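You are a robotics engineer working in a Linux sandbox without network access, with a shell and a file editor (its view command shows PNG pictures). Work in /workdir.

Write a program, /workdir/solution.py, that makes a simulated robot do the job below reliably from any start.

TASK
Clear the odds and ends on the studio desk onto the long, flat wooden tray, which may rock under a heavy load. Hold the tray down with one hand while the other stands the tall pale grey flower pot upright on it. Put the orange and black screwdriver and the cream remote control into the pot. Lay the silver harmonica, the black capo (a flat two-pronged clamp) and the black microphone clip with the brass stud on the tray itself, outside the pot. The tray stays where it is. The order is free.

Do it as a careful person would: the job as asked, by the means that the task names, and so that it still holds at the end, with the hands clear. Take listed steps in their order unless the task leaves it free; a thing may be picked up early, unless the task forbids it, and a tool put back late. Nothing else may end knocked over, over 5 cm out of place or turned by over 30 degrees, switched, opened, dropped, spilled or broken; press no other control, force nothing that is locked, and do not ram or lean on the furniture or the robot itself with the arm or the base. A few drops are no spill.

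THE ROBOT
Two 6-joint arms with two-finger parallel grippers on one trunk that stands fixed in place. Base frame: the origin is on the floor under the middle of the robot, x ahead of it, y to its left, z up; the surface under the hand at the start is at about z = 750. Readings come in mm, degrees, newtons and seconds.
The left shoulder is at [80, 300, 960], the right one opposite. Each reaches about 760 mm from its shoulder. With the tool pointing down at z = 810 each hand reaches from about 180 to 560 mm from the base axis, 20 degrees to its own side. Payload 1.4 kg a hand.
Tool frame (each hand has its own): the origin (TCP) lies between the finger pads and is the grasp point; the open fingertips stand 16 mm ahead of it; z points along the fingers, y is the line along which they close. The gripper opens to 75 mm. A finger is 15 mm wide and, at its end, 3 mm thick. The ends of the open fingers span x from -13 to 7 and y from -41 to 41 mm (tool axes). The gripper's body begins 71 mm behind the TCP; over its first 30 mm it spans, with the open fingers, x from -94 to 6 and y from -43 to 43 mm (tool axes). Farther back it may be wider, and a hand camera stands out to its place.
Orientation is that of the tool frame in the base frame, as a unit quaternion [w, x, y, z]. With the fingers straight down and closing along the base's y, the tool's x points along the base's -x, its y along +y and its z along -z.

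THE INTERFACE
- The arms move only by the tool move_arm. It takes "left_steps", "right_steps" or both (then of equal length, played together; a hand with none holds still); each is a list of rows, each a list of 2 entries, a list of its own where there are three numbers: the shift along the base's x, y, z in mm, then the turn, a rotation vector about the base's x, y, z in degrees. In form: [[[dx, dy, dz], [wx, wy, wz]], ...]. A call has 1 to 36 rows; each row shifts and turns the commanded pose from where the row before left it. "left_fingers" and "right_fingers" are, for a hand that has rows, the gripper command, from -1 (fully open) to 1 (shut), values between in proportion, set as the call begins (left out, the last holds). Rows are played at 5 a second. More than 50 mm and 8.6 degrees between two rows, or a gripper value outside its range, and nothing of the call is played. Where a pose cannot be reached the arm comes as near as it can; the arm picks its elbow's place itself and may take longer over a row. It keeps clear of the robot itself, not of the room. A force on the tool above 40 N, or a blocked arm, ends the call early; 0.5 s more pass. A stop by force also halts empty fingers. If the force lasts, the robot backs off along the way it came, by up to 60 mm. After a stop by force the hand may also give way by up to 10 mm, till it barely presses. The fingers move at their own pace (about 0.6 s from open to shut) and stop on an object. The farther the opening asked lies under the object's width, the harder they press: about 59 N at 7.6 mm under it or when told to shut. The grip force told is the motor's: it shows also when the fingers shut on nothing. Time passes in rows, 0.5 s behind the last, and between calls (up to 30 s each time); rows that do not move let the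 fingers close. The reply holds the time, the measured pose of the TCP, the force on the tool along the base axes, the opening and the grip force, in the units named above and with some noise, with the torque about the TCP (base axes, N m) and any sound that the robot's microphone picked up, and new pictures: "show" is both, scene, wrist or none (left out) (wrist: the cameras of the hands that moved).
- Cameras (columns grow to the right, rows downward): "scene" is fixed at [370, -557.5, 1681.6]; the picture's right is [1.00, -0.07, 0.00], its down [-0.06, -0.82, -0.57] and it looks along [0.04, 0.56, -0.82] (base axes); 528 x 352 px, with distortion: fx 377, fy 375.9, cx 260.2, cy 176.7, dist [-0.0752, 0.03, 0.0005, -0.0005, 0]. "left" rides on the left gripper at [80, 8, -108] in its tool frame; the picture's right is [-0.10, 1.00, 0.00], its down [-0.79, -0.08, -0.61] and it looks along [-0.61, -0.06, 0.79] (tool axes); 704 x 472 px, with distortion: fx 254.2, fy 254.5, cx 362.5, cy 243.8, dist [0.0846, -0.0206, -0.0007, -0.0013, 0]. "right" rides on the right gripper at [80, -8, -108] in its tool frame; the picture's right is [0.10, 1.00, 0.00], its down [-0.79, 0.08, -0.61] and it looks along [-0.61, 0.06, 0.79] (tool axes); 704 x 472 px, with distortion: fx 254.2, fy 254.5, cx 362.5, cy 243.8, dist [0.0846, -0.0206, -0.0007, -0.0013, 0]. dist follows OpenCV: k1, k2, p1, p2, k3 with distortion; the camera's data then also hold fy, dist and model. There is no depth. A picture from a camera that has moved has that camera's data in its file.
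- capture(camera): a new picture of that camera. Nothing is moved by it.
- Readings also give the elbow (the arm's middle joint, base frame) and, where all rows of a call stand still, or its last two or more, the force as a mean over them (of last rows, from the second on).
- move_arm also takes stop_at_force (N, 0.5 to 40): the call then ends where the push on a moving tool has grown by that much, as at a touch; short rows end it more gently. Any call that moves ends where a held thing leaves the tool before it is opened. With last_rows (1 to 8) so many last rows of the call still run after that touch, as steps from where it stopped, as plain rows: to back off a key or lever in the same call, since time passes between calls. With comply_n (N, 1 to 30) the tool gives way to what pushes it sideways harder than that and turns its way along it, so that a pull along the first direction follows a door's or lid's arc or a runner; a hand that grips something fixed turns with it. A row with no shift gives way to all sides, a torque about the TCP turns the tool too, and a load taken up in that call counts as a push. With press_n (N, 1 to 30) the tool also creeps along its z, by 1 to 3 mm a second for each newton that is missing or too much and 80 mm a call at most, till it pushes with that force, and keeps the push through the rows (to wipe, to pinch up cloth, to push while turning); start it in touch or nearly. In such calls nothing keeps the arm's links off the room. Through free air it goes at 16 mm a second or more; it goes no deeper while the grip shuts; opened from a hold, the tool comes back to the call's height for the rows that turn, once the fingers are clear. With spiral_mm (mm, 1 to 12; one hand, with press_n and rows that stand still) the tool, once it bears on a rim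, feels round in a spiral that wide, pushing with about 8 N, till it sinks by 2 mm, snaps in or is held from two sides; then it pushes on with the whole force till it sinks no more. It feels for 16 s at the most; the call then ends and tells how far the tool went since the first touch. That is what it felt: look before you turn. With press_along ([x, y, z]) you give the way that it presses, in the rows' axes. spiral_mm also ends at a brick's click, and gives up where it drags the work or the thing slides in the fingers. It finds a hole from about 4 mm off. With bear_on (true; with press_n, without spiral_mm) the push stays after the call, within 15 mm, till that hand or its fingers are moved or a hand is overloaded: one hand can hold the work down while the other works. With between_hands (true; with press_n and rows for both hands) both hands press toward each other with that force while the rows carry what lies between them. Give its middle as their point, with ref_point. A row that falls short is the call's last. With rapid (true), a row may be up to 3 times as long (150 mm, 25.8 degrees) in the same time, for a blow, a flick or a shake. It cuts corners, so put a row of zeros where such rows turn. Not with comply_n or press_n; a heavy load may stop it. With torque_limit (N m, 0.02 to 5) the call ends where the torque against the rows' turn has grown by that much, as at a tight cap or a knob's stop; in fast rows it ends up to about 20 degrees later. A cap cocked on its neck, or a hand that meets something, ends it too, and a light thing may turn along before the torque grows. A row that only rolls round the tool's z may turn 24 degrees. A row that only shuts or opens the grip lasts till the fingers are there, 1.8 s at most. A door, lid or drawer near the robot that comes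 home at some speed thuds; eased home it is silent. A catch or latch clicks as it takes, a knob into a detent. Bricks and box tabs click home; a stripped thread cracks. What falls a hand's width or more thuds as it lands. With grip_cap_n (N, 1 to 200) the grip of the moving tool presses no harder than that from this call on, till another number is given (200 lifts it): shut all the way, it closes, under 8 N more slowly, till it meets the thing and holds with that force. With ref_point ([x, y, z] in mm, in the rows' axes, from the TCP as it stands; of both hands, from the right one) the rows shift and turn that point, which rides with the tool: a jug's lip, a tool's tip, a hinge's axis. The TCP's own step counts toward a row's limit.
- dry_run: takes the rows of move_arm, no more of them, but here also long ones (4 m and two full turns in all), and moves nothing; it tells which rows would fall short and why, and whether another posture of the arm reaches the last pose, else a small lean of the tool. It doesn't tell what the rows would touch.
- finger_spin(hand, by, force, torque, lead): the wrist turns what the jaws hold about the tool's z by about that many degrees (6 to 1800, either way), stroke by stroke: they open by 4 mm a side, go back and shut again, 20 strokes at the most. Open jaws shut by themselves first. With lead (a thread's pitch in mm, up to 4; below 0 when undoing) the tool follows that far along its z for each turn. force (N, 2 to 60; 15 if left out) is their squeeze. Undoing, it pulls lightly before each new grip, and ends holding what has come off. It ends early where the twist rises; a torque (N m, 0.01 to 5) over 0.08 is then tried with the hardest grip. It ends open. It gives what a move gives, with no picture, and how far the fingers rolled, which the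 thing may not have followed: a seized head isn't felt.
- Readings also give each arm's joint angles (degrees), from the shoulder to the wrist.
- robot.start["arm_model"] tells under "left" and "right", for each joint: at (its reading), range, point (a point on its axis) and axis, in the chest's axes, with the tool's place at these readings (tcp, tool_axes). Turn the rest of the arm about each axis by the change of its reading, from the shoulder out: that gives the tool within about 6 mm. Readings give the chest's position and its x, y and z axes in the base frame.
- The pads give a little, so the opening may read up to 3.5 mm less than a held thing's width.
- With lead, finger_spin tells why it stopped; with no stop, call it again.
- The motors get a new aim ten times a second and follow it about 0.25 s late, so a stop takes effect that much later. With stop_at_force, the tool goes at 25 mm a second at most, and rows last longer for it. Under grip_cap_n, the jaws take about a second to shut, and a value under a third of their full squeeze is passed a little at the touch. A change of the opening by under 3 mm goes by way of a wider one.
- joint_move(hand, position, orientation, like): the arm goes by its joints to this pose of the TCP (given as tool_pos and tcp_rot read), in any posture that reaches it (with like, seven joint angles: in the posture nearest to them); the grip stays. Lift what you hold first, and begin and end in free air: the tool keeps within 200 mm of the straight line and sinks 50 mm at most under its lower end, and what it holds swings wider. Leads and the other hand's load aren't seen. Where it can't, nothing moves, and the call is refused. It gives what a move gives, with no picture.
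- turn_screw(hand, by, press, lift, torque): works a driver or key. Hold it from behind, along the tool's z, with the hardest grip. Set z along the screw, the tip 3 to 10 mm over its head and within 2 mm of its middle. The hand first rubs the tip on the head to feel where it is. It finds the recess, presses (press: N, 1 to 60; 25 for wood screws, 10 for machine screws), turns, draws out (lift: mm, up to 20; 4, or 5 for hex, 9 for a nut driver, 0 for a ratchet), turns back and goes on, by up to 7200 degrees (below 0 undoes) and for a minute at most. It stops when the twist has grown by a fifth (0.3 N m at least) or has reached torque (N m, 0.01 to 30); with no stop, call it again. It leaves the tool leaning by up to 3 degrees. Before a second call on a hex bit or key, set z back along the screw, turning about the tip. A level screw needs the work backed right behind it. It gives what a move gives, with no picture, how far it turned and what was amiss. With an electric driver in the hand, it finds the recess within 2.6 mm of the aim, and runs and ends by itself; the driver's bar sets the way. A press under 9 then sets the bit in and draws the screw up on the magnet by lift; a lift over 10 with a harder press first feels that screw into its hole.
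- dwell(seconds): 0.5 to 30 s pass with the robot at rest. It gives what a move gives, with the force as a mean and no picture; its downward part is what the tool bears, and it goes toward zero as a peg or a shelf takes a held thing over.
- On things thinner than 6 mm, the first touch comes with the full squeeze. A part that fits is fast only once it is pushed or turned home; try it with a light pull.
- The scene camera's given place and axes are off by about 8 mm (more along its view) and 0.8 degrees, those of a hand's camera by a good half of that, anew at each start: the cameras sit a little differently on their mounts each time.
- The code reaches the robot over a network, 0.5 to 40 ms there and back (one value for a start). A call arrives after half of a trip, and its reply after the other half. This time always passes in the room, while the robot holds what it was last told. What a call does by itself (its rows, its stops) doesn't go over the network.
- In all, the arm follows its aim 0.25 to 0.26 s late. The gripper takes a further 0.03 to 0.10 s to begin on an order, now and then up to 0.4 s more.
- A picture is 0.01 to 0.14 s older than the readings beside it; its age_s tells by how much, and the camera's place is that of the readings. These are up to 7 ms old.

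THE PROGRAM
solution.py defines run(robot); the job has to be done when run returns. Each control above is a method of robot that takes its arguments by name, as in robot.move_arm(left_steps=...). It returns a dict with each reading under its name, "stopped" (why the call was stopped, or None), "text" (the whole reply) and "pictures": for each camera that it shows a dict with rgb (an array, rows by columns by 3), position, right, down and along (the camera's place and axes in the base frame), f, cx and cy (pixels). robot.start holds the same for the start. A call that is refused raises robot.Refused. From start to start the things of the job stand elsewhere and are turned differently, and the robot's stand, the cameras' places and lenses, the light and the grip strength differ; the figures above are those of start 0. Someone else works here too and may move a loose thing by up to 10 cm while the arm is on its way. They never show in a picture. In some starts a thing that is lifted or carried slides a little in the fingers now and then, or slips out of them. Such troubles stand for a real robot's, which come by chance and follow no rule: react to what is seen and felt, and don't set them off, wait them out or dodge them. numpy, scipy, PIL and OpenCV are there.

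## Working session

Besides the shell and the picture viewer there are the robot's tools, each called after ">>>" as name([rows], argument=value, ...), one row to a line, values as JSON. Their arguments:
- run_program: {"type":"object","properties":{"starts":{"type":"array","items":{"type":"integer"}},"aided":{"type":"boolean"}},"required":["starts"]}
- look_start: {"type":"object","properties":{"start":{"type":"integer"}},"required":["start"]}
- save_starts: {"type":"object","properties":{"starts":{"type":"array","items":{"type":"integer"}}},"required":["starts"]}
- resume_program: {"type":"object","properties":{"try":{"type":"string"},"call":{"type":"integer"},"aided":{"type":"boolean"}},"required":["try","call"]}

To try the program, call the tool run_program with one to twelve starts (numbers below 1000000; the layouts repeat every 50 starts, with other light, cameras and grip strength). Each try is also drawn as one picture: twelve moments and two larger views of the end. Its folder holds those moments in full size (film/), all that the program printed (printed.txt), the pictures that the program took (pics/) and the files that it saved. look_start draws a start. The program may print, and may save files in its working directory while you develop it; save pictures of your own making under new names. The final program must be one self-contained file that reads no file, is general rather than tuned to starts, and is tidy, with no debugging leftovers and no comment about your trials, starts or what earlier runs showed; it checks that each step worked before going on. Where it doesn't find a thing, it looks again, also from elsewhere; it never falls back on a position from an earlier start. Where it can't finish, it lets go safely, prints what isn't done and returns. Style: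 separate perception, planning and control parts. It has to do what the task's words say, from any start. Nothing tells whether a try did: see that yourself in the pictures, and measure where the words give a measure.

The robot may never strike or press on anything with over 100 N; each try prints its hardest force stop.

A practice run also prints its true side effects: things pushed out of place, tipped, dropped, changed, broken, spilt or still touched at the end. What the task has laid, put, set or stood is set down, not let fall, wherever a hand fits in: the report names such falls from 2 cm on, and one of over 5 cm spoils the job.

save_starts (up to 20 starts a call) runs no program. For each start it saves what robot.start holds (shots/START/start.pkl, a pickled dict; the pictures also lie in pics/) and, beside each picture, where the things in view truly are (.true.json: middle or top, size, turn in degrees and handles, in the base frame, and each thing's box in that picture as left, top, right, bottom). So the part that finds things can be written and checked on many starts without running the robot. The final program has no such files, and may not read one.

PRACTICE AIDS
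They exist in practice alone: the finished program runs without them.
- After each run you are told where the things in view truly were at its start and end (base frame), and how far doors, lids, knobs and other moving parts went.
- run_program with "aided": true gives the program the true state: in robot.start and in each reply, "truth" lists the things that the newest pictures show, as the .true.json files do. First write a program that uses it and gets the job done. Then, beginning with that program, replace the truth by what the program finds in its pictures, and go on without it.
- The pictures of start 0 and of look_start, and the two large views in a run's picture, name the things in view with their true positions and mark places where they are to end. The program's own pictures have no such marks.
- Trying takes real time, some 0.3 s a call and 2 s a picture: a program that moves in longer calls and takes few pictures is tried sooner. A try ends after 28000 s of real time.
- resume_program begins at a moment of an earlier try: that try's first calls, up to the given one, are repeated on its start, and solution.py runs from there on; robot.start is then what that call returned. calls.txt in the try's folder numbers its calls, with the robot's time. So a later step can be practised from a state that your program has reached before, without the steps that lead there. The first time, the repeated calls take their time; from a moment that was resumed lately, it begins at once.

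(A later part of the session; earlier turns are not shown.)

```bash
cd /workdir; cat parts/d_desk.py parts/f_control.py parts/x_log.py
```

```text
# The agreement from which a match is taken at once; DOUBT less will do where no look shows a better one.
SURE = {"pot": 0.58, "screwdriver": 0.54, "clip": 0.62, "capo": 0.63, "remote": 0.66, "harmonica": 0.61, "tablet": 0.6}
DOUBT = 0.08
CLUTTER_LEVELS = ((3, 11), (12, 21), (22, 35))

# Fixed equipment that stands taller than the clutter, from the desk's front edge (x) and the tablet's middle (y).
EQUIPMENT = [((278, 395), (-122, 126), 35), ((297, 395), (-122, 126), 50), ((312, 395), (-122, 126), 80), ((345, 395), (-122, 126), 112),
             ((372, 900), (-900, 900), 50), ((470, 900), (-900, 900), 700), ((165, 900), (325, 900), 50), ((60, 900), (480, 900), 250),
             ((120, 900), (-900, -495), 50)]
BOOM_MICROPHONE = np.linspace([63, -500, 1089], [90, -760, 1128], 8), 36.0


class Desk:
    """What is known of the desk: the tray, the things on it and the clutter between them.

    A thing that is lost stays in things at its likeliest place, so that the arms keep clear of that.
    """

    def __init__(self, views):
        self.calibration, self.things, self.lost = Calibration(views), {}, set()
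        self.wood_seen, self.other_seen = np.zeros((2, len(CLUTTER_LEVELS)) + PLAN.shape[:2], np.float32)
        sights = [self.sight(view) for view in views]
        for name in SHAPES:
            thing = self.match(name, sights)
            if not self.accept(thing):
                self.things[name] = thing
        for sight in sights:
            self.note_clutter(sight)

    @property
    def tray(self):
        return self.calibration.tray

    @property
    def front(self):
        return self.calibration.scene[3]

    @staticmethod
    def behind_cells(sight, image):
        """What an image shows through each cell of the plan, at each of the clutter's levels."""
        rays, image = sight.camera[:3, 3] - PLAN - DESK * UP, image * sight.usable
        in_range = np.linalg.norm(rays, axis=-1) < np.minimum(3 * rays[..., 2], 480)
        return in_range * np.stack([View.sample(image, sight.project(PLAN + (DESK + level) * UP)) for level, _ in CLUTTER_LEVELS])

    def sight(self, view):
        """Sorts a picture by look; a cell is free at a height once some picture has shown wood through it."""
        sight = Sight(view, self.tray, self.front)
        self.wood_seen = np.maximum(self.wood_seen, self.behind_cells(sight, sight.looks["wood"]))
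        return sight

    def found(self, but=None):
        return [thing for name, thing in self.things.items() if name != but and name not in self.lost]

    def note_clutter(self, sight):
        sight.hide(self.found())
        self.other_seen = np.maximum(self.other_seen, self.behind_cells(sight, 1 - sight.looks["wood"]))

    def likelihood(self, name):
        """For each cell, how likely a thing is there: on the desk, not amid something much wider, and on wood if it has moved."""
        cells = (PLAN[..., 0] > self.front) & (PLAN[..., 0] < self.front + 400) & (abs(PLAN[..., 1] - self.tray[1]) < 560)
        covered = ((self.wood_seen[0] < 0.6) & ~on_tray(self.tray, PLAN)).astype(np.uint8)
        bulky = cv2.morphologyEx(covered, cv2.MORPH_OPEN, cv2.getStructuringElement(cv2.MORPH_ELLIPSE, (35, 35)))
        weights = cells * (1 - 0.15 * bulky * (name not in UPRIGHT))
        if name in self.things and self.things[name].quality > SURE[name]:
            far = np.linalg.norm(PLAN[..., :2] - self.things[name].place[:2], axis=-1) > 160
            weights = weights * (1 - 0.15 * far * covered)
        return weights

    def match(self, name, sights):
        """A thing at the place that suits the pictures best: near where it was, or else anywhere."""
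        known, weights, found = self.things.get(name), self.likelihood(name), []
        for sight in sights:
            sight.hide(self.found(name))
        if name == "pot" and len(sights) == 1:
            found = search_rim(sights[0], self.tray, weights > 0)
        else:
            if known is not None:
                found = [fit(sights, known, (6, 3, 1.5, 0.7))]
            if known is None or name in self.lost or found[0].quality < SURE[name] + 0.04:
                found += search(sights, name, self.tray, weights > 0)
        for thing in found:
            if known is None or np.linalg.norm(thing.place[:2] - known.place[:2]) > 15:
                thing.quality *= weights[plan_cell(thing.place)]
        return max(found, key=lambda thing: thing.quality)

    def accept(self, thing, doubt=0.0):
        """Takes a match for the thing's place if it is good enough, or else counts the thing as lost."""
        if thing.quality < SURE[thing.name] - doubt:
            self.lost.add(thing.name)
            return False
        self.lost.discard(thing.name)
        self.things[thing.name] = thing
        for layer in self.other_seen:
            for solid in thing.solids:
                fill(layer, plan_pixels(solid[:, None] + 6 * CIRCLE[::3]).reshape(-1, 2), 0)
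        return True

    def anchor(self):
        return np.array([self.front, self.tray[1] + 52 if "tablet" in self.lost else self.things["tablet"].place[1], 0])

    def heights(self, without=()):
        """The plan of everything that stands on the desk but the pot: the height of its top in each cell."""
        heights = np.full(PLAN.shape[:2], DESK, np.float32)
        standing, square = ~on_tray(self.tray, PLAN, -2) & (PLAN[..., 0] > self.front + 12), np.ones((3, 3), np.uint8)
        for wood, other, (_, top) in zip(self.wood_seen, self.other_seen, CLUTTER_LEVELS):
            solid = cv2.morphologyEx((standing & (wood < 0.7) & (other > 0.5)).astype(np.uint8), cv2.MORPH_OPEN, square)
            _, labels, stats, _ = cv2.connectedComponentsWithStats(cv2.morphologyEx(solid, cv2.MORPH_CLOSE, square))
            standing = (labels > 0) & (stats[labels, 4] * CELL ** 2 > 1200)
            heights[standing] = DESK + top
        lip = self.calibration.lip_side * (TRAY_HALF[0] - np.array([0, LIP_WIDTH]))
        long = (-TRAY_HALF[1], TRAY_HALF[1])
        solids = [apply(flat_pose(self.tray, 0.0), box_corners(x, long, [top])) for x, top in (((-75, 75), BOARD), (lip, LIP))]
        solids += [box_corners(x, y, [DESK + top]) + self.anchor() for x, y, top in EQUIPMENT]
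        solids += [solid for name, thing in self.things.items() if name not in (*UPRIGHT, *without) for solid in thing.solids]
        for solid in solids:
            layer = np.zeros_like(heights)
            fill(layer, plan_pixels(solid), float(solid[:, 2].max()))
            heights = np.maximum(heights, layer)
        return heights


# =============================================================================
# Control: moving a soft arm along planned poses, and feeling for contact
# =============================================================================

PLAY = np.array([0.22, 0.6, 0.4, 0.27, 0.27, 0.25])  # degrees by which friction makes each joint trail its command
STIFFNESS = np.array([80.0, 80, 80, 10, 10, 10])  # N m per radian
WEIGHT = {"pot": 6.0, "screwdriver": 1.0, "remote": 0.4, "harmonica": 0.6, "capo": 0.4, "clip": 0.4}  # N
FAST, STEADY, SLOW, CREEP = 32.0, 20.0, 11.0, 3.5  # mm per row
STILL = [[0, 0, 0], [0, 0, 0]]


class Setback(Exception):
    """A step did not work out."""


class Arm:
    """Commands run ahead of the wanted joint angles by the friction's play, the load's sag and a learnt bias."""

    def __init__(self, robot, side):
        self.robot, self.side, self.calibration = robot, side, None
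        self.read(robot.start)
        self.command, self.bias, self.free_bias, self.held = self.reading, np.zeros(6), np.zeros(6), None

    def read(self, reply):
        self.reply, self.reading, self.width = reply, read_pose(reply, self.side), reply[self.side + "_width"]
        self.q = inverse_kinematics(self.side, self.reading)

    @property
    def pose(self):
        return nudged(self.reading, self.calibration.error(self.side, self.q))

    def sag(self, q):
        if self.held is None:
            return np.zeros(np.shape(q))
        T, points, axes = arm_chain(self.side, q)
        levers = apply(T, [self.held.load.mean(0)]) - points
        return np.degrees((np.cross(levers, -WEIGHT[self.held.thing.name] * UP) * axes).sum(-1) / 1000 / STIFFNESS)

    def lag(self):
        return inverse_kinematics(self.side, self.command) - self.q + self.sag(self.q) - self.bias

    def send(self, rows, opening=None, **options):
        if opening is not None:
            options[self.side + "_fingers"] = float(np.clip(1 - 2 * opening / OPEN, -1, 1))
        try:
            self.read(self.robot.move_arm(**{self.side + "_steps": rows}, **options))
        except self.robot.Refused as refusal:
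            raise Setback(str(refusal)) from refusal
        if self.reply["stopped"]:
            self.command = self.reading
            raise Setback(self.reply["stopped"])

    def follow(self, joints, speeds, opening=None, touching=False, show=None):
        """Goes straight in joint space through the given joint readings, at a speed for each stretch."""
        path, pace = [self.q], [speeds[0]]
        for goal, speed in zip(joints, speeds):
            count = int(2 * abs(goal - path[-1]).max()) + 1
            path, pace = path + list(np.linspace(path[-1], goal, count + 1)[1:]), pace + [speed] * count
        play = [np.clip(self.lag(), -PLAY, PLAY)]
        for step in np.diff(path, axis=0):
            play.append(np.clip(play[-1] + 8 * step, -PLAY, PLAY))
        commands = np.vstack([inverse_kinematics(self.side, self.command), np.add(path, play) - self.sag(path) + self.bias])
        T = forward_kinematics(self.side, commands)
        twists, pace = twist_between(T[:-1], T[1:]), np.array(pace)
        lengths = np.linalg.norm(twists[:, :3], axis=1) / pace, np.linalg.norm(twists[:, 3:], axis=1) / np.minimum(6, pace / 3)
        times = np.r_[0, np.cumsum(np.maximum(*lengths) + 1e-9)]
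        ticks = np.linspace(0, times[-1], int(times[-1]) + 2)[1:]
        T = np.concatenate([self.command[None], forward_kinematics(self.side, np.stack([np.interp(ticks, times, c) for c in commands.T], 1))])
        rows = twist_between(T[:-1], T[1:]).reshape(-1, 2, 3).tolist() + [STILL]
        for first in range(0, len(rows), 36):
            self.send(rows[first:first + 36], opening if first == 0 else None, show=show if show and first + 36 >= len(rows) else "none")
        self.command = T[-1]
        if not touching:
            self.bias = self.bias + self.lag() - np.clip(self.lag(), -PLAY, PLAY)

    def move(self, poses, speed, **options):
        self.follow(self.calibration.joints(self.side, poses), [speed] * len(poses), **options)

    def line(self, goal, speed, **options):
        self.move(straight_line(self.pose, goal)[1:], speed, **options)

    def rise(self, height, obstacles, **options):
        """Goes straight up, gently at first, as far as the joints and what is overhead allow."""
        poses = shifted(self.pose, np.linspace(0, height, 9)[:, None] * UP)
        joints, headroom = self.calibration.joints(self.side, poses), obstacles.headroom(poses)
        able = (joint_margin(joints) > -2) & (headroom > min(headroom[0] - 1, 0))
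        last = max(1, np.cumprod(able[1:]).sum())
        self.follow(joints[1:1 + last], [2 * CREEP] + [SLOW] * 7, **options)
        return poses[last]

    def touch_down(self, goal, beyond=7.0, limit=20.0, **options):
        """Lowers the tool until it is held up; tells how far above goal that is."""
        self.line(shifted(goal, 12 * UP), SLOW, touching=True, **options)
        while True:
            self.line(shifted(goal, -beyond * UP), CREEP, touching=True)
            height = self.pose[2, 3] - goal[2, 3]
            if height + beyond > 3.5:
                return height
            beyond += 6
            if beyond > limit:
                raise Setback("nothing was felt where the surface should be")

    def sink(self):
        """Lowers the tool step by step until something holds it up."""
        for _ in range(30):
            goal = shifted(self.pose, -16 * UP)
            self.line(goal, SLOW, touching=True)
            if self.pose[2, 3] - goal[2, 3] > 10:
                return

    def grip(self, grasp):
        """Shuts the fingers, with no more push on the ground than keeps the lower one down on it."""
        if grasp.thing.name != "pot":
            sink = 1.5 + abs(grasp.pose[2, 1]) * (grasp.opening - grasp.width) / 2
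            self.line(shifted(self.pose, -sink * UP), CREEP, touching=True)
        self.send([STILL] * 5, opening=0)
        if not max(3, 0.55 * grasp.width) < self.width < grasp.width + 12:
            raise Setback("the fingers did not shut on the " + grasp.thing.name)
        self.held, self.free_bias = grasp, self.bias

    def holds(self):
        return self.held is not None and self.width > max(2.5, 0.4 * self.held.width)

    def check_hold(self):
        if not self.holds():
            raise Setback("the " + self.held.thing.name + " slipped out")

    def relax(self):
        """Takes the tension out of the arm once the load rests on something, so that the hand stays where it is."""
        if self.held is not None and self.held.thing.name == "pot":
            self.bias = self.free_bias
        self.held = None
        self.follow([self.q], [2 * CREEP], touching=True)

    def let_go(self, opening):
        self.held = None
        self.send([STILL] * 4, opening=opening)

    def bear_down(self, force):
        self.send([STILL] * 5, press_n=force, press_along=[0, 0, -1], bear_on=True)

    def lift_off(self, obstacles):
        """Bearing down has lowered the command; by how much shows when the hand is lifted."""
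        goal = self.rise(HOVER, obstacles, touching=True)
        self.command = shifted(self.command, (self.pose - goal)[2, 3] * UP)
        self.rise(20, obstacles)


# ---- development only ----
import pickle, time, traceback
np.set_printoptions(precision=1, suppress=True, linewidth=200)
LOG = []
import builtins
TEXT=[]
def print(*a):
    line=' '.join(map(str,a));TEXT.append(line)
    if ECHO[0] or line.startswith(('Setback','Not done','All is')): builtins.print(line)
ECHO=[False]
def describe(T):
    R=T[:3,:3];tilt=np.degrees(np.arcsin(R[2,1]));yaw=np.degrees(np.arctan2(-R[0,1],R[1,1]));M=(turn(2,yaw)@turn(0,tilt)).T@R
    return '[%d %d %d y%d l%d t%d]'%(*T[:3,3],yaw,np.degrees(np.arctan2(M[0,2],-M[2,2])),tilt)
TAG=['']
TN={'pot':'flower pot','screwdriver':'cross screwdriver','remote':'remote control','capo':'capo','clip':'microphone clip','harmonica':'harmonica'}
class Proxy:
    def __init__(s, r): s.r=r; s.start=r.start; s.Refused=r.Refused; LOG.append(('start', r.start))
    def move_arm(s, **k):
        r=s.r.move_arm(**k); r['_args']=k; LOG.append((TAG[0], r))
        snd=[l for l in r['text'].split('\n') if 'sound' in l.lower() or 'short' in l.lower()]
        if snd or r['stopped']: print('    !!', len(LOG)-1, r['stopped'], snd)
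        return r
def wrap(cls, name, after):
    f=getattr(cls,name)
    def g(self,*a,**k):
        old=TAG[0]
        if cls is Job: TAG[0]=name
        try: out=f(self,*a,**k)
        finally: TAG[0]=old
        after(self,out,*a,**k); return out
    setattr(cls,name,g)
def _f(self,out,joints,speeds,**k):
    e=twist_between(forward_kinematics(self.side,joints[-1]),self.reading)
    print('   ',len(LOG)-1,TAG[0],self.side[0],'t%.0f'%self.reply['time_s'],describe(self.pose if self.calibration else self.reading),'e',e,'w',self.width,'b',(self.bias*10).round().astype(int))
wrap(Arm,'follow',_f)
wrap(Arm,'touch_down',lambda s,o,*a,**k:print('  touch %.1f'%o))
wrap(Arm,'grip',lambda s,o,g:print('  grip',s.width,'of',g.width))
def _t(t): return '%s %s q%.2f v%d'%(t.name,t.place,t.quality,[x is t.parts for x in SHAPES[t.name]].index(True))
wrap(Desk,'match',lambda s,o,n,si:print('  find',_t(o),*(['pic',len(LOG)-1,'own',si[0].view.own_error] if len(si)==1 and si[0] is not True else [])))
_pc=pot_contents
def pot_contents(*a):
    o=_pc(*a);print('  contents %.3f %.3f'%o);return o
wrap(Job,'__init__',lambda s,o,r:print('tray',s.desk.calibration.scene,s.desk.calibration.lip_side))
for n in('approach','pick_up','hold_tray','release_tray','set_down','lower_into_pot','transfer','look_into_pot','recover','park','seek'): wrap(Job,n,lambda *a,**k:None)
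_plan=plan_transfer
def plan_transfer(desk,name,*a,**k):
    t0=time.time();p=_plan(desk,name,*a,**k);g=p and p[0]
    if TAG[0]=='approach' or not p: print('plan' if TAG[0] else ' (ahead)',name,a[0],g and '%s %.1f w%d o%d skew%d %s'%(g.side,g.score,g.width,g.opening,g.skew,describe(g.pose)),'%.1fs'%(time.time()-t0))
    return p
_run=run
def run(robot):
    ECHO[0]=(getattr(robot,'replay',None) is True)
    try: _run(Proxy(robot))
    finally:
        if not (getattr(robot,'replay',None) is True):
            for _,r in LOG:
                r.get('pictures',{}).pop('scene',None)
                for p in r.get('pictures',{}).values(): p.pop('rgb',None)
            open('debug.txt','w').write('\n'.join(TEXT)+'\n')
            pickle.dump(LOG,open('log.pkl','wb'))
```

```bash
cd /workdir; cat parts/c_things.py
```

```text
# =============================================================================
# Perception: the things, found by matching their shapes and colours in the pictures
# =============================================================================

POT_HEIGHT, POT_RADIUS, POT_FOOT, POT_WALL, POT_FLOOR = 185.0, 73.0, 60.0, 8.0, 9.0
CIRCLE = turn(2, np.arange(0, 360, 15.0))[..., 0]


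def rod(start, end, radius):
    """Corners of a round bar."""
    start, end = np.array(start, float), np.array(end, float)
    across = np.linalg.svd((end - start)[None])[2][1:]
    ring = radius * CIRCLE[::2, :2] @ across
    return np.vstack([start + ring, end + ring])


def capo_parts(hand):
    parts = [("black", box_corners((10, 18), (-35, 27), (0, 12))), ("black", rod((21, -34, 6), (21, 31, 6), 5)),
             ("black", rod((-24, 31, 6), (24, 31, 6), 5)), ("black", rod((-7, 27, 6), (-19, -31, 6), 4.5)),
             ("metal", rod((-7, 27, 6), (-7, 27, 13), 6))]
    return [(look, corners * [1, hand, 1]) for look, corners in parts]


def clip_parts(roll):
    """A tube that is open on one side, with the stud on its wall."""
    arc = turn(0, np.linspace(130, 410, 11))[..., 1]
    walls = [np.vstack([radius * arc[k:k + 3] + [x, 0, 0] for radius in (14, 17.5) for x in (-27.5, 27.5)]) for k in range(0, 10, 2)]
    parts = [("black", wall) for wall in walls] + [("warm", rod((0, -17, 0), (0, -34, 0), 7.5))]
    return [(look, corners @ turn(0, roll).T + [0, 0, 17]) for look, corners in parts]


# For each thing the ways it can lie; each is a list of convex parts (look, corners) over the origin.
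SHAPES = {
    "pot": [[("grey", np.vstack([POT_FOOT * CIRCLE, POT_RADIUS * CIRCLE + POT_HEIGHT * UP]))]],
    "screwdriver": [[("metal", rod((-10, 0, 15), (102, 0, 13), 3)), ("warm", rod((-101, 0, 15), (-88, 0, 15), 14)),
                     ("warm", rod((-32, 0, 15), (-11, 0, 15), 13)), ("black", rod((-88, 0, 15), (-32, 0, 15), 16))]],
    "clip": [clip_parts(0), clip_parts(-60)],
    "capo": [capo_parts(1), capo_parts(-1)],
    "remote": [[("cream", box_corners((-55, 55), (-17, 17), (0, 11)))]],
    "harmonica": [[("metal", box_corners((-51, 51), (-14, 14), (0, 20)))]],
    "tablet": [[("teal", box_corners((-48, 48), (-102, 102), (4, 5)) @ turn(1, -42).T + 59 * UP)]],
}
UPRIGHT = ("pot", "tablet")
CELL = 2.0
PLAN_ORIGIN = np.array([250.0, -640])
PLAN = grid(PLAN_ORIGIN[0] + CELL * np.arange(280), PLAN_ORIGIN[1] + CELL * np.arange(620))


def ramp(x, low, high):
    return np.clip((x - low) / (high - low), 0, 1)


def fill(image, pixels, value):
    cv2.fillConvexPoly(image, cv2.convexHull(np.round(pixels * 8).astype(np.int32)), value, shift=3)


def plan_pixels(points):
    return (points[..., 1::-1] - PLAN_ORIGIN[::-1]) / CELL


def plan_cell(points):
    return tuple(np.clip(np.round((points[..., k] - PLAN_ORIGIN[k]) / CELL), 0, PLAN.shape[k] - 1).astype(int) for k in (0, 1))


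def on_tray(tray, points, margin=0.0):
    return (abs((points[..., :2] - tray[:2]) @ turn(2, tray[2])[:2, :2]) < TRAY_HALF - margin).all(-1)


def ground_under(tray, points):
    return np.where(on_tray(tray, points), BOARD, DESK)


class Thing:
    """A thing that lies at place (x, y, yaw) on a surface of height ground."""

    def __init__(self, name, parts, place, ground, quality=0.0):
        self.name, self.parts, self.place, self.ground, self.quality = name, parts, np.array(place, float), ground, quality
        self.pose = flat_pose(self.place, ground)
        self.solids = [apply(self.pose, corners) for _, corners in parts]
        self.looks = ["ground"] + sorted({look for look, _ in parts})

    def at(self, place, ground=None):
        return Thing(self.name, self.parts, place, self.ground if ground is None else ground, self.quality)


class Sight:
    """A view with its pixels sorted by look, each from 0 to 1, and with its edges."""

    def __init__(self, view, tray, front):
        self.view, self.camera, self.usable = view, view.camera(), view.usable.copy()
        below = view.trace(DESK)
        self.over_desk = (below[..., 0] > front).astype(np.float32)
        board = on_tray(tray, below, -1) | on_tray(tray, view.trace(LIP - 3), -1)
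        tint, light = view.tint, view.light - np.float32(0.25) * board
        pale = np.maximum(board, 0.85 * ramp(light, -0.05, 0.2))  # the tray's wood, and glare on the desk
        neutral = ramp(tint, 0.15 + 0.22 * pale, 0.35 + 0.12 * pale)
        dark, warm = ramp(-light, 0.45, 0.95), ramp(-tint, 0.1, 0.3)
        wood = (1 - neutral) * (1 - dark) * (1 - warm)
        self.looks = {"wood": wood, "warm": warm, "teal": ramp(tint, 0.75, 0.95),
                      "ground": (1 - neutral) * (1 - warm) * (1 - 0.25 * dark) * ramp(light, -1.7, -1.2),
                      "metal": (1 - wood) * (1 - warm) * (1 - 0.7 * ramp(tint, 0.55, 0.65) * ramp(-light, 0.1, 0.5)) * (1 - 0.4 * dark),
                      "black": np.maximum(dark * (1 - warm), neutral * ramp(-light, 0.0, 0.4)),
                      "cream": neutral * ramp(light, -0.3, 0.1), "grey": neutral * ramp(light, -0.9, -0.5) * ramp(-tint, -0.85, -0.7)}
        self.edge_distances = view.edge_distances()
        self.looks["plain"] = ramp(tint, 0.25, 0.4) * ramp(-tint, -0.95, -0.8) * ramp(view.light, -1.5, -1.1) * ramp(self.edge_distances.min(0), -2, 2)

    def project(self, points):
        return self.view.project(points, self.camera)

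    def pixels_per_mm(self, points):
        return self.view.lens["f"] / np.linalg.norm(points - self.camera[:3, 3], axis=-1)

    def hide(self, things):
        """Leaves out the pixels of things that are accounted for."""
        self.usable = self.view.usable.copy()
        for solid in (solid for thing in things for solid in thing.solids):
            pixels = self.project(solid)
            fill(self.usable, np.vstack([pixels + d for d in 2 * CIRCLE[::6, :2]]), 0)

    def share_seen(self, thing):
        return self.view.sample(self.usable, self.project(np.vstack(thing.solids))).mean()

    def on_edge(self, pixels, along, tolerance):
        """How nearly each pixel lies on an edge that runs in the given direction."""
        count, rows, columns = self.edge_distances.shape
        way = np.round(np.arctan2(along[..., 1], along[..., 0]) / np.pi * count) % count
        stacked = np.stack([pixels[..., 0], np.clip(pixels[..., 1], 0, rows - 1) + way * rows], -1)
        return bell(View.sample(self.edge_distances.reshape(-1, columns), stacked), tolerance)

    def tally(self, thing, band):
        """Matching and usable pixels of the thing's outline, of the ground in a band round it, and of each of its looks."""
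        outlines = [self.project(solid) for solid in thing.solids]
        scales = self.pixels_per_mm(np.array([solid.mean(0) for solid in thing.solids]))
        rim = band * int(np.clip(4.3 * scales[0], 2, 7))
        low = np.maximum(np.vstack(outlines).min(0).astype(int) - rim - 1, 0)
        high = np.minimum(np.vstack(outlines).max(0).astype(int) + rim + 2, self.usable.shape[::-1])
        counts = np.zeros((len(thing.looks) + 1, 2))
        if (high > low).all():
            window = np.s_[low[1]:high[1], low[0]:high[0]]
            labels, usable = np.zeros((high - low)[::-1], np.uint8), self.usable[window]
            for k in np.argsort(scales):
                fill(labels, outlines[k] - low, 1 + thing.looks.index(thing.parts[k][0]))
            for contour in cv2.findContours(labels, cv2.RETR_EXTERNAL, cv2.CHAIN_APPROX_NONE)[0]:
                pixels, weights = contour[:, 0] + low, usable[contour[:, 0, 1], contour[:, 0, 0]]
                along = np.roll(pixels, 3, 0) - np.roll(pixels, -3, 0)
                counts[0] += weights @ self.on_edge(pixels, along, 1 + scales[0]), weights.sum()
            around = cv2.dilate(labels, np.ones((2 * rim + 1,) * 2, np.uint8)) > 0
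            labels[around & (labels == 0) & (self.over_desk[window] > 0)] = 1
            for k, look in enumerate(thing.looks, 1):
                weights = usable[labels == k]
                counts[k] = weights @ self.looks[look][window][labels == k], weights.sum()
        return counts


def agreement(sights, thing, band=1):
    """How well the pictures bear the thing out, from 0 to 1; a wide band of ground round it counts double."""
    counts = sum(sight.tally(thing, band) for sight in sights)
    shares, sizes = np.log(0.03 + 0.97 * counts[:, 0] / (counts[:, 1] + 10)), np.sqrt(counts[2:, 1]) + 1e-6
    weights = {"pot": (0.2, 0.3, 0.7), "tablet": (0, 0, 1)}.get(thing.name, (0.3, 0.3 * min(band, 2), 0.6))
    return np.exp(weights @ np.r_[shares[:2], sizes @ shares[2:] / sizes.sum()])


def fit(sights, thing, steps=(4, 2, 1, 0.5)):
    """The thing moved to where it agrees best with the pictures that show it."""
    seen = [(sight.share_seen(thing), sight) for sight in sights]
    sights = sorted((s for share, s in seen if share > 0.4), key=lambda s: np.linalg.norm(s.camera[:3, 3] - thing.pose[:3, 3]))[:4]
    thing = thing.at(thing.place)
    thing.quality = agreement(sights, thing) if sights else 0.0
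    length = np.linalg.norm(np.vstack(thing.solids)[:, :2] - thing.place[:2], axis=1).max()
    ways = np.array([[1, 0, 0], [0, 1, 0], [0, 0, 70 / length]])[:2 if thing.name in UPRIGHT else 3] @ turn(2, thing.place[2]).T
    for step in steps if sights else ():
        for _ in range(8):
            start = thing
            for way in np.vstack([ways, -ways]):
                trial = thing.at(thing.place + step * way)
                trial.quality = agreement(sights, trial)
                thing = trial if trial.quality > thing.quality else thing
            if thing is start:
                break
    if sights and thing.name != "pot":
        thing.quality = agreement(sights, thing, 4) * max(share for share, _ in seen) ** 0.3
    return thing


def rim_scores(sight, centres, step):
    """How well a picture shows the pot's rim at these places: two edges round a grey and plain mouth."""
    rings = np.array([POT_RADIUS + 0.5, POT_RADIUS - 5, 55, 33])[:, None, None] * CIRCLE
    rim, mouth = np.split(sight.project(centres[:, None] + rings.reshape(-1, 3)), 2, 1)
    rim_seen, mouth_seen = View.sample(sight.usable, rim), View.sample(sight.usable, mouth)
    loops = rim.reshape(len(rim), 2, -1, 2)
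    along = (np.roll(loops, 1, 2) - np.roll(loops, -1, 2)).reshape(rim.shape)
    edges = sight.on_edge(rim, along, 0.8 + (0.8 + 0.6 * step) * sight.pixels_per_mm(centres)[:, None])
    plain = View.sample(sight.looks["plain"], mouth)
    return (edges * rim_seen).sum(1) / np.maximum(rim_seen.sum(1), 36) * (plain * mouth_seen).sum(1) / np.maximum(mouth_seen.sum(1), 24)


def search_rim(sight, tray, allowed):
    """The best matches for the pot's rim over the allowed cells of the plan."""
    spots, found = PLAN[::2, ::2][allowed[::2, ::2]], []
    centres = spots + (ground_under(tray, spots) + POT_HEIGHT)[:, None] * UP
    scores = rim_scores(sight, centres, 4)
    for _ in range(6):
        centre = centres[np.argmax(scores)]
        scores[np.linalg.norm(centres - centre, axis=1) < 10] = 0
        for step in (1.6, 0.5):
            trials = centre + box_corners(*[step * np.arange(-4, 5)] * 3)
            fine = rim_scores(sight, trials, step - 0.5)
            centre = trials[np.argmax(fine)]
        found.append(Thing("pot", SHAPES["pot"][0], [*centre[:2], 0], ground_under(tray, centre), fine.max()))
    return found


def pot_contents(sight, pot):
    """Measures of what lies in the pot: the share of orange in its mouth, and of edges that cross its round inside."""
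    circle = turn(2, np.arange(0, 360, 1.5))[..., 0]
    levels = [(radius, POT_FLOOR) for radius in range(12, 52, 4)] + [(52 + height / 16, height) for height in range(14, 110, 8)]
    rings = sight.project(apply(pot.pose, np.concatenate([radius * circle + height * UP for radius, height in levels]))).reshape(len(levels), -1, 2)
    along = np.roll(rings, 1, 1) - np.roll(rings, -1, 1)
    along *= 1.5 / np.linalg.norm(along, axis=-1, keepdims=True)
    steps = abs(View.sample(sight.view.light, rings + along) - View.sample(sight.view.light, rings - along))
    mouth = sight.project(apply(pot.pose, np.concatenate([radius * circle + POT_HEIGHT * UP for radius in range(4, 66, 4)])))
    return (View.sample(sight.looks["warm"] * sight.view.usable, mouth).mean(),
            (ramp(steps, 0.06, 0.12) * (View.sample(sight.view.usable, rings) > 0.9)).mean())


def plan_view(sights, looks, heights):
    """The looks as seen from above at the given heights; steep and near views count most."""
    points = PLAN + np.asarray(heights)[..., None] * UP
    sums, total = {look: 0 for look in looks}, 0
    for sight in sights:
        rays, pixels = sight.camera[:3, 3] - points, sight.project(points)
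        weight = View.sample(sight.usable, pixels) * np.clip(rays[..., 2], 0, None) ** 3 / (rays ** 2).sum(-1) ** 2.5 * 9e4
        total = total + weight
        for look in looks:
            sums[look] = sums[look] + weight * View.sample(sight.looks[look], pixels)
    return {look: ((sums[look] + 0.004) / (total + 0.01)).astype(np.float32) for look in looks}


def candidates(sights, name, parts, tray, allowed, count):
    """The likeliest places of a shape, by sliding its outline over the plan view."""
    height = {"pot": 15, "tablet": 60}.get(name, np.vstack([corners for _, corners in parts])[:, 2].mean())
    ground = ground_under(tray, PLAN)
    looks = ["ground"] + [look for look, _ in parts]
    maps = {look: cv2.resize(image, None, fx=0.5, fy=0.5, interpolation=cv2.INTER_AREA)
            for look, image in plan_view(sights, set(looks), ground + height).items()}
    yaws = [0.0] if name in UPRIGHT else np.arange(0, 180 if len(parts) == 1 else 360, 12.0)
    scores, size = [], 62
    for yaw in yaws:
        labels = np.zeros((2 * size, 2 * size), np.uint8)
        for k, (_, corners) in enumerate(parts):
            corners = corners[corners[:, 2] < 1] if name == "pot" else corners
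            fill(labels, (corners @ turn(2, yaw).T)[:, 1::-1] / CELL + size + 0.5, k + 2)
        near, far = (cv2.dilate(labels, np.ones((n, n), np.uint8)) > 0 for n in (3, 11))
        labels[far & ~near] = 1
        areas = np.array([(labels == k + 1).sum() for k in range(len(looks))]) + 1
        weights = np.r_[0.4 * (name != "tablet"), 0.6 * np.sqrt(areas[1:]) / np.sqrt(areas[1:]).sum()] / areas
        kernels = {look: sum(weights[k] * (labels == k + 1) for k in range(len(looks)) if looks[k] == look) for look in maps}
        scores.append(sum(cv2.filter2D(maps[look], -1, 4 * cv2.resize(kernels[look], (size, size), interpolation=cv2.INTER_AREA)) for look in maps))
    spots, scores, found = PLAN[::2, ::2, :2] + CELL / 2, np.array(scores) * allowed[::2, ::2], []
    for _ in range(count):
        k, i, j = np.unravel_index(np.argmax(scores), scores.shape)
        found.append(Thing(name, parts, np.r_[spots[i, j], yaws[k]], ground[2 * i, 2 * j]))
        alike = abs((np.array(yaws) - yaws[k] + 180) % 360 - 180) < 50
        scores[np.ix_(alike, np.arange(max(i - 5, 0), min(i + 6, len(spots))), np.arange(max(j - 5, 0), min(j + 6, spots.shape[1])))] = 0
    return found


def search(sights, name, tray, allowed):
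    """The best matches for a thing in the allowed cells of the plan."""
    rough = [fit(sights, thing, (4,)) for parts in SHAPES[name] for thing in candidates(sights, name, parts, tray, allowed, 4)]
    rough.sort(key=lambda thing: -thing.quality)
    return [fit(sights, thing, (2, 1, 0.5)) for thing in rough[:4]]
```

```bash
cd /workdir; cat parts/b_view.py
```

```text
def box_corners(x, y, z):
    return np.array([[a, b, c] for a in x for b in y for c in z], float)


def arm_spheres(side, q):
    """Centres and radii of spheres that cover the arm from the elbow to the gripper's body and camera."""
    T, points, axes = arm_chain(side, q)
    elbow, flex, wrist = points[..., 2, :], points[..., 3, :], points[..., 4, :]
    motor = SIGN[side] * axes[..., 4, :]
    links = [elbow + f * (flex - elbow) for f in (0, 0.3, 0.55, 0.8, 1)] + [wrist, wrist + 45 * motor, wrist + 80 * motor]
    links.append(flex + 0.45 * (wrist - flex) + 50 * motor)
    hand = apply(T, [[-44, 0, -115], [-44, 0, -145], [-44, 0, -180], [5, 0, -112], [30, 0, -114], [55, 0, -114], [82, 0, -113]])
    radii = np.array([55, 58, 52, 46, 46, 38, 44, 44, 40, 36, 36, 36, 12, 12, 13, 22], float)
    return np.concatenate([np.stack(links, -2), hand], -2), radii


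def read_pose(reply, side):
    w, x, y, z = reply[side + "_tcp_rot"]
    return pose(reply[side + "_tool_pos"], Rotation.from_quat([x, y, z, w]).as_matrix())


# =============================================================================
# Perception: pictures, and the calibration of the hands on the tray's edges
# =============================================================================

TRAY_HALF = np.array([75.6, 220.0])
BOARD, LIP, LIP_WIDTH = DESK + 8, DESK + 14.5, 22.0
DESK_THICKNESS = 23.0
TRAY_TINT = 0.3


def flat_pose(place, z=DESK):
    """The pose of (x, y, yaw) on a level surface."""
    place = np.asarray(place, float)
    return pose(np.concatenate([place[..., :2], np.full(place.shape[:-1] + (1,), z)], -1), turn(2, place[..., 2]))


def grid(xs, ys, z=0.0):
    x, y = np.meshgrid(xs, ys, indexing="ij")
    return np.stack([x, y, np.full(x.shape, z)], -1)


def bell(x, width):
    return np.exp(-0.5 * (x / width) ** 2)


class View:
    """One picture of a hand camera.

    tint is log(blue / red) above that of the desk's wood and light is log(brightness) above the
    wood's; shadows hardly change the tint. error is the twist from the hand's reading to its true pose.
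    """

    def __init__(self, reply, side):
        self.side, self.lens = side, reply["pictures"][side]
        self.reading, self.width = read_pose(reply, side), reply[side + "_width"]
        self.q = inverse_kinematics(side, self.reading)
        axes = np.array([self.lens["right"], self.lens["down"], self.lens["along"]]).T
        self.given_mount = np.linalg.inv(self.reading) @ pose(self.lens["position"], Rotation.from_matrix(axes).as_matrix())
        self.mount, self.error, self.own_error = self.given_mount, np.zeros(6), np.zeros(6)
        colour = np.log(cv2.GaussianBlur(self.lens["rgb"].astype(np.float32), (0, 0), 0.8) + 6)
        self.tint, self.light = colour[..., 2] - colour[..., 0], colour[..., 1].copy()
        self.other_arm = OTHER[side], read_pose(reply, OTHER[side])
        self.edges = None
        self.mask_robot()

    def camera(self, error=None):
        return nudged(self.reading, self.error if error is None else error) @ self.mount

    def project(self, points, camera=None):
        """Pixels of points; those behind or far beside the camera land outside the picture."""
        camera, lens = self.camera() if camera is None else camera, self.lens
        local = (points - camera[..., None, :3, 3]) @ camera[..., :3, :3]
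        depth = np.maximum(local[..., 2], np.hypot(local[..., 0], local[..., 1]) / 2.2 + 1e-6)
        x, y = local[..., 0] / depth, local[..., 1] / depth
        k1, k2, p1, p2 = lens["dist"][:4]
        r = x * x + y * y
        radial = 1 + k1 * r + k2 * r * r
        return np.stack([lens["cx"] + lens["f"] * (x * radial + 2 * p1 * x * y + p2 * (r + 2 * x * x)),
                         lens["cy"] + lens["fy"] * (y * radial + 2 * p2 * x * y + p1 * (r + 2 * y * y))], -1)

    def trace(self, height):
        """For each pixel, where its ray meets a level plane."""
        lens, camera = self.lens, self.camera()
        matrix = np.array([[lens["f"], 0, lens["cx"]], [0, lens["fy"], lens["cy"]], [0, 0, 1]])
        pixels = np.moveaxis(np.indices(self.tint.shape, np.float32)[::-1], 0, -1)
        rays = cv2.undistortPoints(pixels.reshape(-1, 1, 2), matrix, np.array(lens["dist"], float)).reshape(pixels.shape)
        rays = rays @ camera[:3, :2].T + camera[:3, 2]
        return camera[:3, 3] + rays * (height - camera[2, 3]) / np.minimum(rays[..., 2:], -1e-3)

    def edge_distances(self):
        """For each of eight directions, how far each pixel is from an edge that runs that way."""
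        slopes = np.array([np.gradient(cv2.GaussianBlur(image, (0, 0), 0.9)) for image in (self.light, 0.8 * self.tint)])
        down, right = np.where((slopes[0] ** 2).sum(0) > (slopes[1] ** 2).sum(0), *slopes)
        edges = cv2.Canny(np.int16(1000 * right), np.int16(1000 * down), 8, 16, L2gradient=True) > 0
        angle = np.degrees(np.arctan2(right, -down))
        ways = [edges & (abs((angle - way + 90) % 180 - 90) < 20) for way in np.arange(0, 180, 22.5)]
        return np.stack([cv2.distanceTransform(np.uint8(~way), cv2.DIST_L2, 3) for way in ways])

    @staticmethod
    def sample(image, pixels):
        pixels = np.atleast_2d(pixels).astype(np.float32)
        flat = pixels.reshape(-1, pixels.shape[-2], 2)
        return cv2.remap(image, flat, None, cv2.INTER_LINEAR).reshape(pixels.shape[:-1])

    def mask_robot(self):
        """usable is 0 where the hand's own gripper or the other arm is in the way."""
        self.usable = np.ones(self.tint.shape, np.float32)
        w = self.width / 2
        parts = [np.array([[9, s * (w - 2), 19], [9, s * (w + 5), 19], [-16, s * (w - 2), 16], [-60, s * (w - 3), -20], [10, s * (w + 18), -25],
                           [10, s * (w + 29), -60], [10, s * (w - 3), -60], [-94, s * (w - 3), -60], [10, s * (w + 25), -76]]) for s in (-1, 1)]
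        parts.append(box_corners((14, -90), (-52, 52), (-62, -130)))
        for part in parts:
            cv2.fillConvexPoly(self.usable, cv2.convexHull(self.project(part, self.mount).astype(np.int32)), 0)
        self.usable[:4] = 0
        side, T = self.other_arm
        centres, radii = arm_spheres(side, inverse_kinematics(side, T))
        centres = np.vstack([centres, apply(T, [[-5, 0, -10], [-40, 0, -65]])])
        camera = self.camera()
        for centre, radius in zip(centres, np.r_[radii, 45, 75] + 12):
            if (centre - camera[:3, 3]) @ camera[:3, 2] > 0.3 * np.linalg.norm(centre - camera[:3, 3]):
                cv2.fillConvexPoly(self.usable, cv2.convexHull(self.project(centre + radius * BALL).astype(np.int32)), 0)


BALL = box_corners((-1, 0, 1), (-1, 0, 1), (-1, 0, 1))
BALL = BALL / np.maximum(np.linalg.norm(BALL, axis=1, keepdims=True), 1)


# A finger's outline as the hand's camera sees it, along its back and its front: x, y beyond half the opening, z.
FINGER_EDGES = np.array([[[0, 1.0, 15], [-2.5, 0.8, 13.5], [-5, 0.6, 12], [-10, 0.8, 8], [-16, 0.5, 0], [-22, 1.3, -4], [-28, 1.9, -9]],
                         [[5, 4.7, 14], [5, 5.4, 10], [5, 6.3, 5], [5, 7.1, 0], [5, 8.2, -6], [5, 9.7, -12], [5, 12.3, -18]]])


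def camera_mount(views):
    """Where the camera truly sits on the hand, from where its pictures show the dark, open fingers."""
    first, half = views[0], np.mean([view.width for view in views]) / 2
    edges = np.stack([(FINGER_EDGES + [0, half, 0]) * [1, sign, 1] for sign in (-1, 1)])
    outward = np.array([[1, -1], [-1, 1]])[..., None, None] * np.array([0, 1, 0])
    images = [np.log(cv2.GaussianBlur(view.lens["rgb"][..., 0].astype(np.float32), (0, 0), 0.7) + 20) for view in views]
    shift = np.zeros(3)
    for step, count, gap in ((1.0, 12, 1.6), (0.2, 7, 0.6)):
        steps = step * np.arange(-count, count + 1)
        shifts = shift + box_corners(steps, steps, 2 * steps)
        mounts = first.given_mount @ pose(shifts)
        outside, inside = (first.project((edges + sign * gap * outward).reshape(-1, 3), mounts) for sign in (1, -1))
        scores = sum(np.tanh(2 * (View.sample(image, outside) - View.sample(image, inside))).mean(1) for image in images)
        shift = shifts[np.argmax(scores - ((shifts / [60, 60, 120]) ** 2).sum(1))]
    return first.given_mount @ pose(shift)


def error_basis(side, q):
    """How unknown offsets of the arm's joints, its stand and its tool move the tool, each by its usual size: 6 x 15."""
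    T, points, axes = arm_chain(side, q)
    tcp, R = T[..., None, :3, 3], T[..., :3, :3]
    unit, none = np.broadcast_to(np.eye(3), R.shape), np.zeros(R.shape)
    shifts = [np.radians(np.cross(axes, tcp - points)), np.radians(np.cross(unit, tcp - points[..., :1, :])), unit, none]
    turns = [axes, unit, none, np.swapaxes(R, -1, -2)]
    sizes = np.array([0.7, 0.7, 1, 2.5, 2.5, 2.5] + [0.6] * 3 + [12] * 3 + [0.6] * 3)
    return np.swapaxes(np.concatenate([np.concatenate(shifts, -2), np.concatenate(turns, -2)], -1), -1, -2) * sizes


class Calibration:
    """Estimates the tray's place, the desk's front edge and both arms' errors from all pictures so far."""

    OFFSETS = 15
    SCENE_SPREAD = np.array([100.0, 100, 20, 100])
    VIEW_SPREAD = np.array([1.4, 1.4, 1.4, 0.22, 0.22, 0.22])

    def __init__(self, views):
        self.views, self.lip_side = list(views), -1
        self.offsets = {side: np.zeros(self.OFFSETS) for side in SIGN}
        self.mounts, self.wood_tint, places = {}, {}, []
        for side in SIGN:
            own = [v for v in views if v.side == side]
            self.mounts[side] = camera_mount(own)
            self.wood_tint[side] = np.median([np.percentile(self.desk_samples(v, v.tint), 15) for v in own])
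            for view in own:
                self.prepare(view)
            places.append(self.first_fix(own))
        self.scene = np.append(np.mean(places, 0), 0.0)
        self.scene[3] = self.scene[0] - TRAY_HALF[0] - 27
        for side, place in zip(SIGN, places):
            for view in views:
                if view.side == side:
                    true_pose = flat_pose(self.tray) @ np.linalg.inv(flat_pose(place)) @ nudged(view.reading, view.error)
                    view.error = twist_between(view.reading, true_pose)
        self.refine(self.views, (16, 12, 8), with_desk=False)
        self.find_lip()
        self.find_desk_edge()
        self.refine(self.views, (8, 5, 3, 3))

    @property
    def tray(self):
        return self.scene[:3]

    @staticmethod
    def desk_samples(view, image):
        pixels = view.project(grid(np.arange(350, 640, 8.0), np.arange(-500, 400, 8.0), DESK))
        return view.sample(image, pixels)[view.sample(view.usable, pixels) > 0.9]

    def prepare(self, view):
        view.mount, view.error = self.mounts[view.side], self.error(view.side, view.q)
        view.mask_robot()
        view.tint -= self.wood_tint[view.side]
        tint, light = self.desk_samples(view, view.tint), self.desk_samples(view, view.light)
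        wood = (tint > -0.1) & (tint < TRAY_TINT + 0.05)
        view.light -= np.median((light - tint)[wood]) if wood.sum() > 30 else np.percentile(view.light, 75)

    def first_fix(self, views):
        """Fits the tray's patch in one arm's pictures with a common error, from no knowledge of its place."""
        inside = grid(np.array([-65, -35, 0, 35, 65]), np.linspace(-210, 210, 15), BOARD - DESK).reshape(-1, 3)
        around = np.vstack([grid([-87, 87], np.linspace(-220, 220, 22)).reshape(-1, 3), grid(np.linspace(-70, 70, 8), [-232, 232]).reshape(-1, 3)])
        maps = []
        for view in views:
            lit = (view.light > -0.7) * view.usable
            tray, desk = bell(view.tint - TRAY_TINT, 0.08) * lit, bell(view.tint, 0.1) * lit
            maps.append([cv2.GaussianBlur(m.astype(np.float32), (0, 0), 2.5) for m in (tray - 0.4 * view.usable, desk - tray)])
        random, scale = np.random.default_rng(0), np.array([50, 50, 5, 5, 2.5, 2.5])
        mean, cov = np.array([450.0, -10, 0, 0, 0, 0]), np.diag(scale ** 2)
        for _ in range(22):
            trials = random.multivariate_normal(mean, cov, 400)
            errors, T = np.c_[np.zeros((400, 2)), trials[:, 3:], np.zeros(400)], flat_pose(trials[:, :3])
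            score = -0.3 * ((trials[:, 3:] / scale[3:]) ** 2).sum(1)
            for view, (tray, edge) in zip(views, maps):
                camera = view.camera(errors)
                score += view.sample(tray, view.project(apply(T, inside), camera)).sum(1)
                score += view.sample(edge, view.project(apply(T, around), camera)).sum(1)
            best = trials[np.argsort(-score)[:40]]
            mean, cov = best.mean(0), 0.35 * cov + 0.8 * np.cov(best.T)
        for view in views:
            view.error = np.r_[0, 0, mean[3:], 0]
        return mean[:3]

    def outline(self, scene, eye):
        """Points on the tray's and the desk's edges as seen from eye, and the direction across each edge."""
        T = flat_pose(scene[:3], 0.0)
        local_eye = (eye - T[:3, 3]) @ T[:3, :3]
        long, short = np.arange(-210, 211, 7.0), np.arange(-45, 71, 5.0) * -self.lip_side
        points, inward = [], []
        for sign in (-1, 1):
            top = LIP if sign == self.lip_side else BOARD
            height = top if sign * local_eye[0] < TRAY_HALF[0] else top - 3.5
            points += [grid([sign * TRAY_HALF[0]], long, height)[0], grid(short, [sign * TRAY_HALF[1]], BOARD)[:, 0]]
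            inward += [np.tile([-sign, 0, 0], (len(long), 1)), np.tile([0, -sign, 0], (len(short), 1))]
        points, inward = apply(T, np.vstack(points)), np.vstack(inward) @ T[:3, :3].T
        front = grid([scene[3]], np.arange(-500, 501, 10.0), DESK if eye[0] > scene[3] else DESK - DESK_THICKNESS)[0]
        is_desk = np.r_[np.zeros(len(points), bool), np.ones(len(front), bool)]
        return np.vstack([points, front]), np.vstack([inward, np.tile([-1, 0, 0], (len(front), 1))]), is_desk

    def measure(self, view, reach, with_desk):
        """Looks for the edges within reach pixels; keeps what they tell as normal equations."""
        eye = view.camera()[:3, 3]
        points, across, is_desk = self.outline(self.scene, eye)
        pixels = view.project(points)
        along = view.project(points + np.cross(across, UP)) - pixels
        along /= np.linalg.norm(along, axis=1, keepdims=True) + 1e-9
        normal = along[:, ::-1] * [-1, 1]
        normal *= np.sign(((view.project(points + across) - pixels) * normal).sum(1))[:, None]
        steps = np.arange(-reach - 4, reach + 4.1, 0.5)
        line = pixels[:, None] + steps[:, None] * normal[:, None]
        profile = np.mean([view.sample(view.tint, line + k * along[:, None]) for k in (-2, 0, 2)], 0)
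        before, after = np.roll(profile, 7, 1), np.roll(profile, -7, 1)
        plausible = (before < 0.2) & (after > 0.17) & ((after < 0.42) | is_desk[:, None]) & (abs(steps) <= reach)
        slope = gaussian_filter1d(profile, 2.0, axis=1, order=1) * 2
        rows = np.arange(len(points))
        k = np.clip(np.argmax(slope * plausible, 1), 1, len(steps) - 2)
        a, b, c = slope[rows, k - 1], slope[rows, k], slope[rows, k + 1]
        found = pixels + normal * (steps[k] + 0.25 * np.clip((a - c) / np.minimum(a - 2 * b + c, -1e-9), -2, 2))[:, None]
        good = plausible[rows, k] & (b > 0.025) & (b >= np.maximum(a, c)) & (view.sample(view.usable, found) > 0.9)
        good &= ~is_desk | (with_desk and abs(eye[0] - self.scene[3]) > 8)
        state = np.r_[view.error, self.scene]

        def misses(x):
            return ((view.project(self.outline(x[6:], eye)[0][good], view.camera(x[:6])) - found[good]) * normal[good]).sum(1)

        miss = misses(state)
        J = np.array([misses(state + 0.01 * d) - miss for d in np.eye(10)]).T * 100
        weight = 1 / (1 + (5 * miss / reach) ** 2) / (4 * max(0.4, reach / 8) ** 2)
        view.edges = J.T @ (weight[:, None] * J), J.T @ (weight * (J @ state - miss))

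    def solve(self):
        k, n = self.OFFSETS, len(self.views)
        size = 4 + 2 * k + 6 * n
        A, b, maps = np.eye(size), np.zeros(size), []
        known = np.r_[np.zeros(6), self.scene]
        for i, view in enumerate(self.views):
            M, first = np.zeros((10, size)), 4 + k * (view.side == "right")
            M[6:, :4] = np.diag(self.SCENE_SPREAD)
            M[:6, first:first + k] = error_basis(view.side, view.q)
            M[:6, 4 + 2 * k + 6 * i:][:, :6] = np.diag(self.VIEW_SPREAD)
            H, g = view.edges
            A += M.T @ H @ M
            b += M.T @ (g - H @ known)
            maps.append(M)
        for M in maps[:2]:  # the readings of the first two pictures tie down the frame's x and y
            A += M[:2].T @ M[:2]
        x = np.linalg.solve(A, b)
        self.scene = self.scene + self.SCENE_SPREAD * x[:4]
        self.offsets = {"left": x[4:4 + k], "right": x[4 + k:4 + 2 * k]}
        for view, M, own in zip(self.views, maps, x[4 + 2 * k:].reshape(n, 6)):
            view.error, view.own_error = M[:6] @ x, own * self.VIEW_SPREAD

    def refine(self, views, reaches, with_desk=True):
        for reach in reaches:
            for view in views:
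                self.measure(view, reach, with_desk)
            self.solve()

    def row_means(self, points_for, image_of):
        """The mean of an image's values along each row of a grid of points, over all views."""
        total = count = 0
        for view in self.views:
            pixels = view.project(points_for(view))
            usable = view.sample(view.usable, pixels)
            total, count = total + usable * view.sample(image_of(view), pixels), count + usable
        return total.sum(1) / (count.sum(1) + 1e-6)

    def find_lip(self):
        """The foot of the tray's lip shows as a dark line."""
        darkness = []
        for sign in (-1, 1):
            band = grid(sign * (TRAY_HALF[0] - np.arange(10.0, 36)), np.arange(-190, 191, 5.0), BOARD - DESK + 3)
            light = self.row_means(lambda v: apply(flat_pose(self.tray), band), lambda v: v.light)
            darkness.append(np.median(light) - light.min())
        self.lip_side = -1 if darkness[0] > darkness[1] else 1

    def find_desk_edge(self):
        """The desk begins where the wood does; a camera in front of it sees its face as well."""
        xs = self.tray[0] - TRAY_HALF[0] + np.arange(-130.0, 0)
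        band = grid(xs, self.tray[1] + np.arange(-400, 401, 10.0), DESK)
        wood = self.row_means(lambda v: band - DESK_THICKNESS * UP * (band[..., :1] > v.camera()[0, 3]),
                              lambda v: (v.tint < 0.2).astype(np.float32))
        self.scene[3] = xs[np.argmin(np.cumsum(wood - 0.5))]

    def add(self, view):
        self.prepare(view)
        self.views.append(view)
        self.refine([view], (14, 9, 5, 3))

    def error(self, side, q):
        """The twist from the reading to the true pose, with what pictures from near postures showed besides."""
        near = [v for v in self.views if v.side == side]
        weights = bell(np.linalg.norm(np.array([v.q for v in near]) - q[..., None, :], axis=-1), 18)
        besides = weights @ np.array([v.own_error for v in near]) / (weights.sum(-1, keepdims=True) + 0.2)
        return error_basis(side, q) @ self.offsets[side] + besides

    def joints(self, side, T):
        """The joint readings at which the tool truly has these poses."""
        q = inverse_kinematics(side, T)
        for _ in range(2):
            q = inverse_kinematics(side, nudged(T, -self.error(side, q)))
        return q
```

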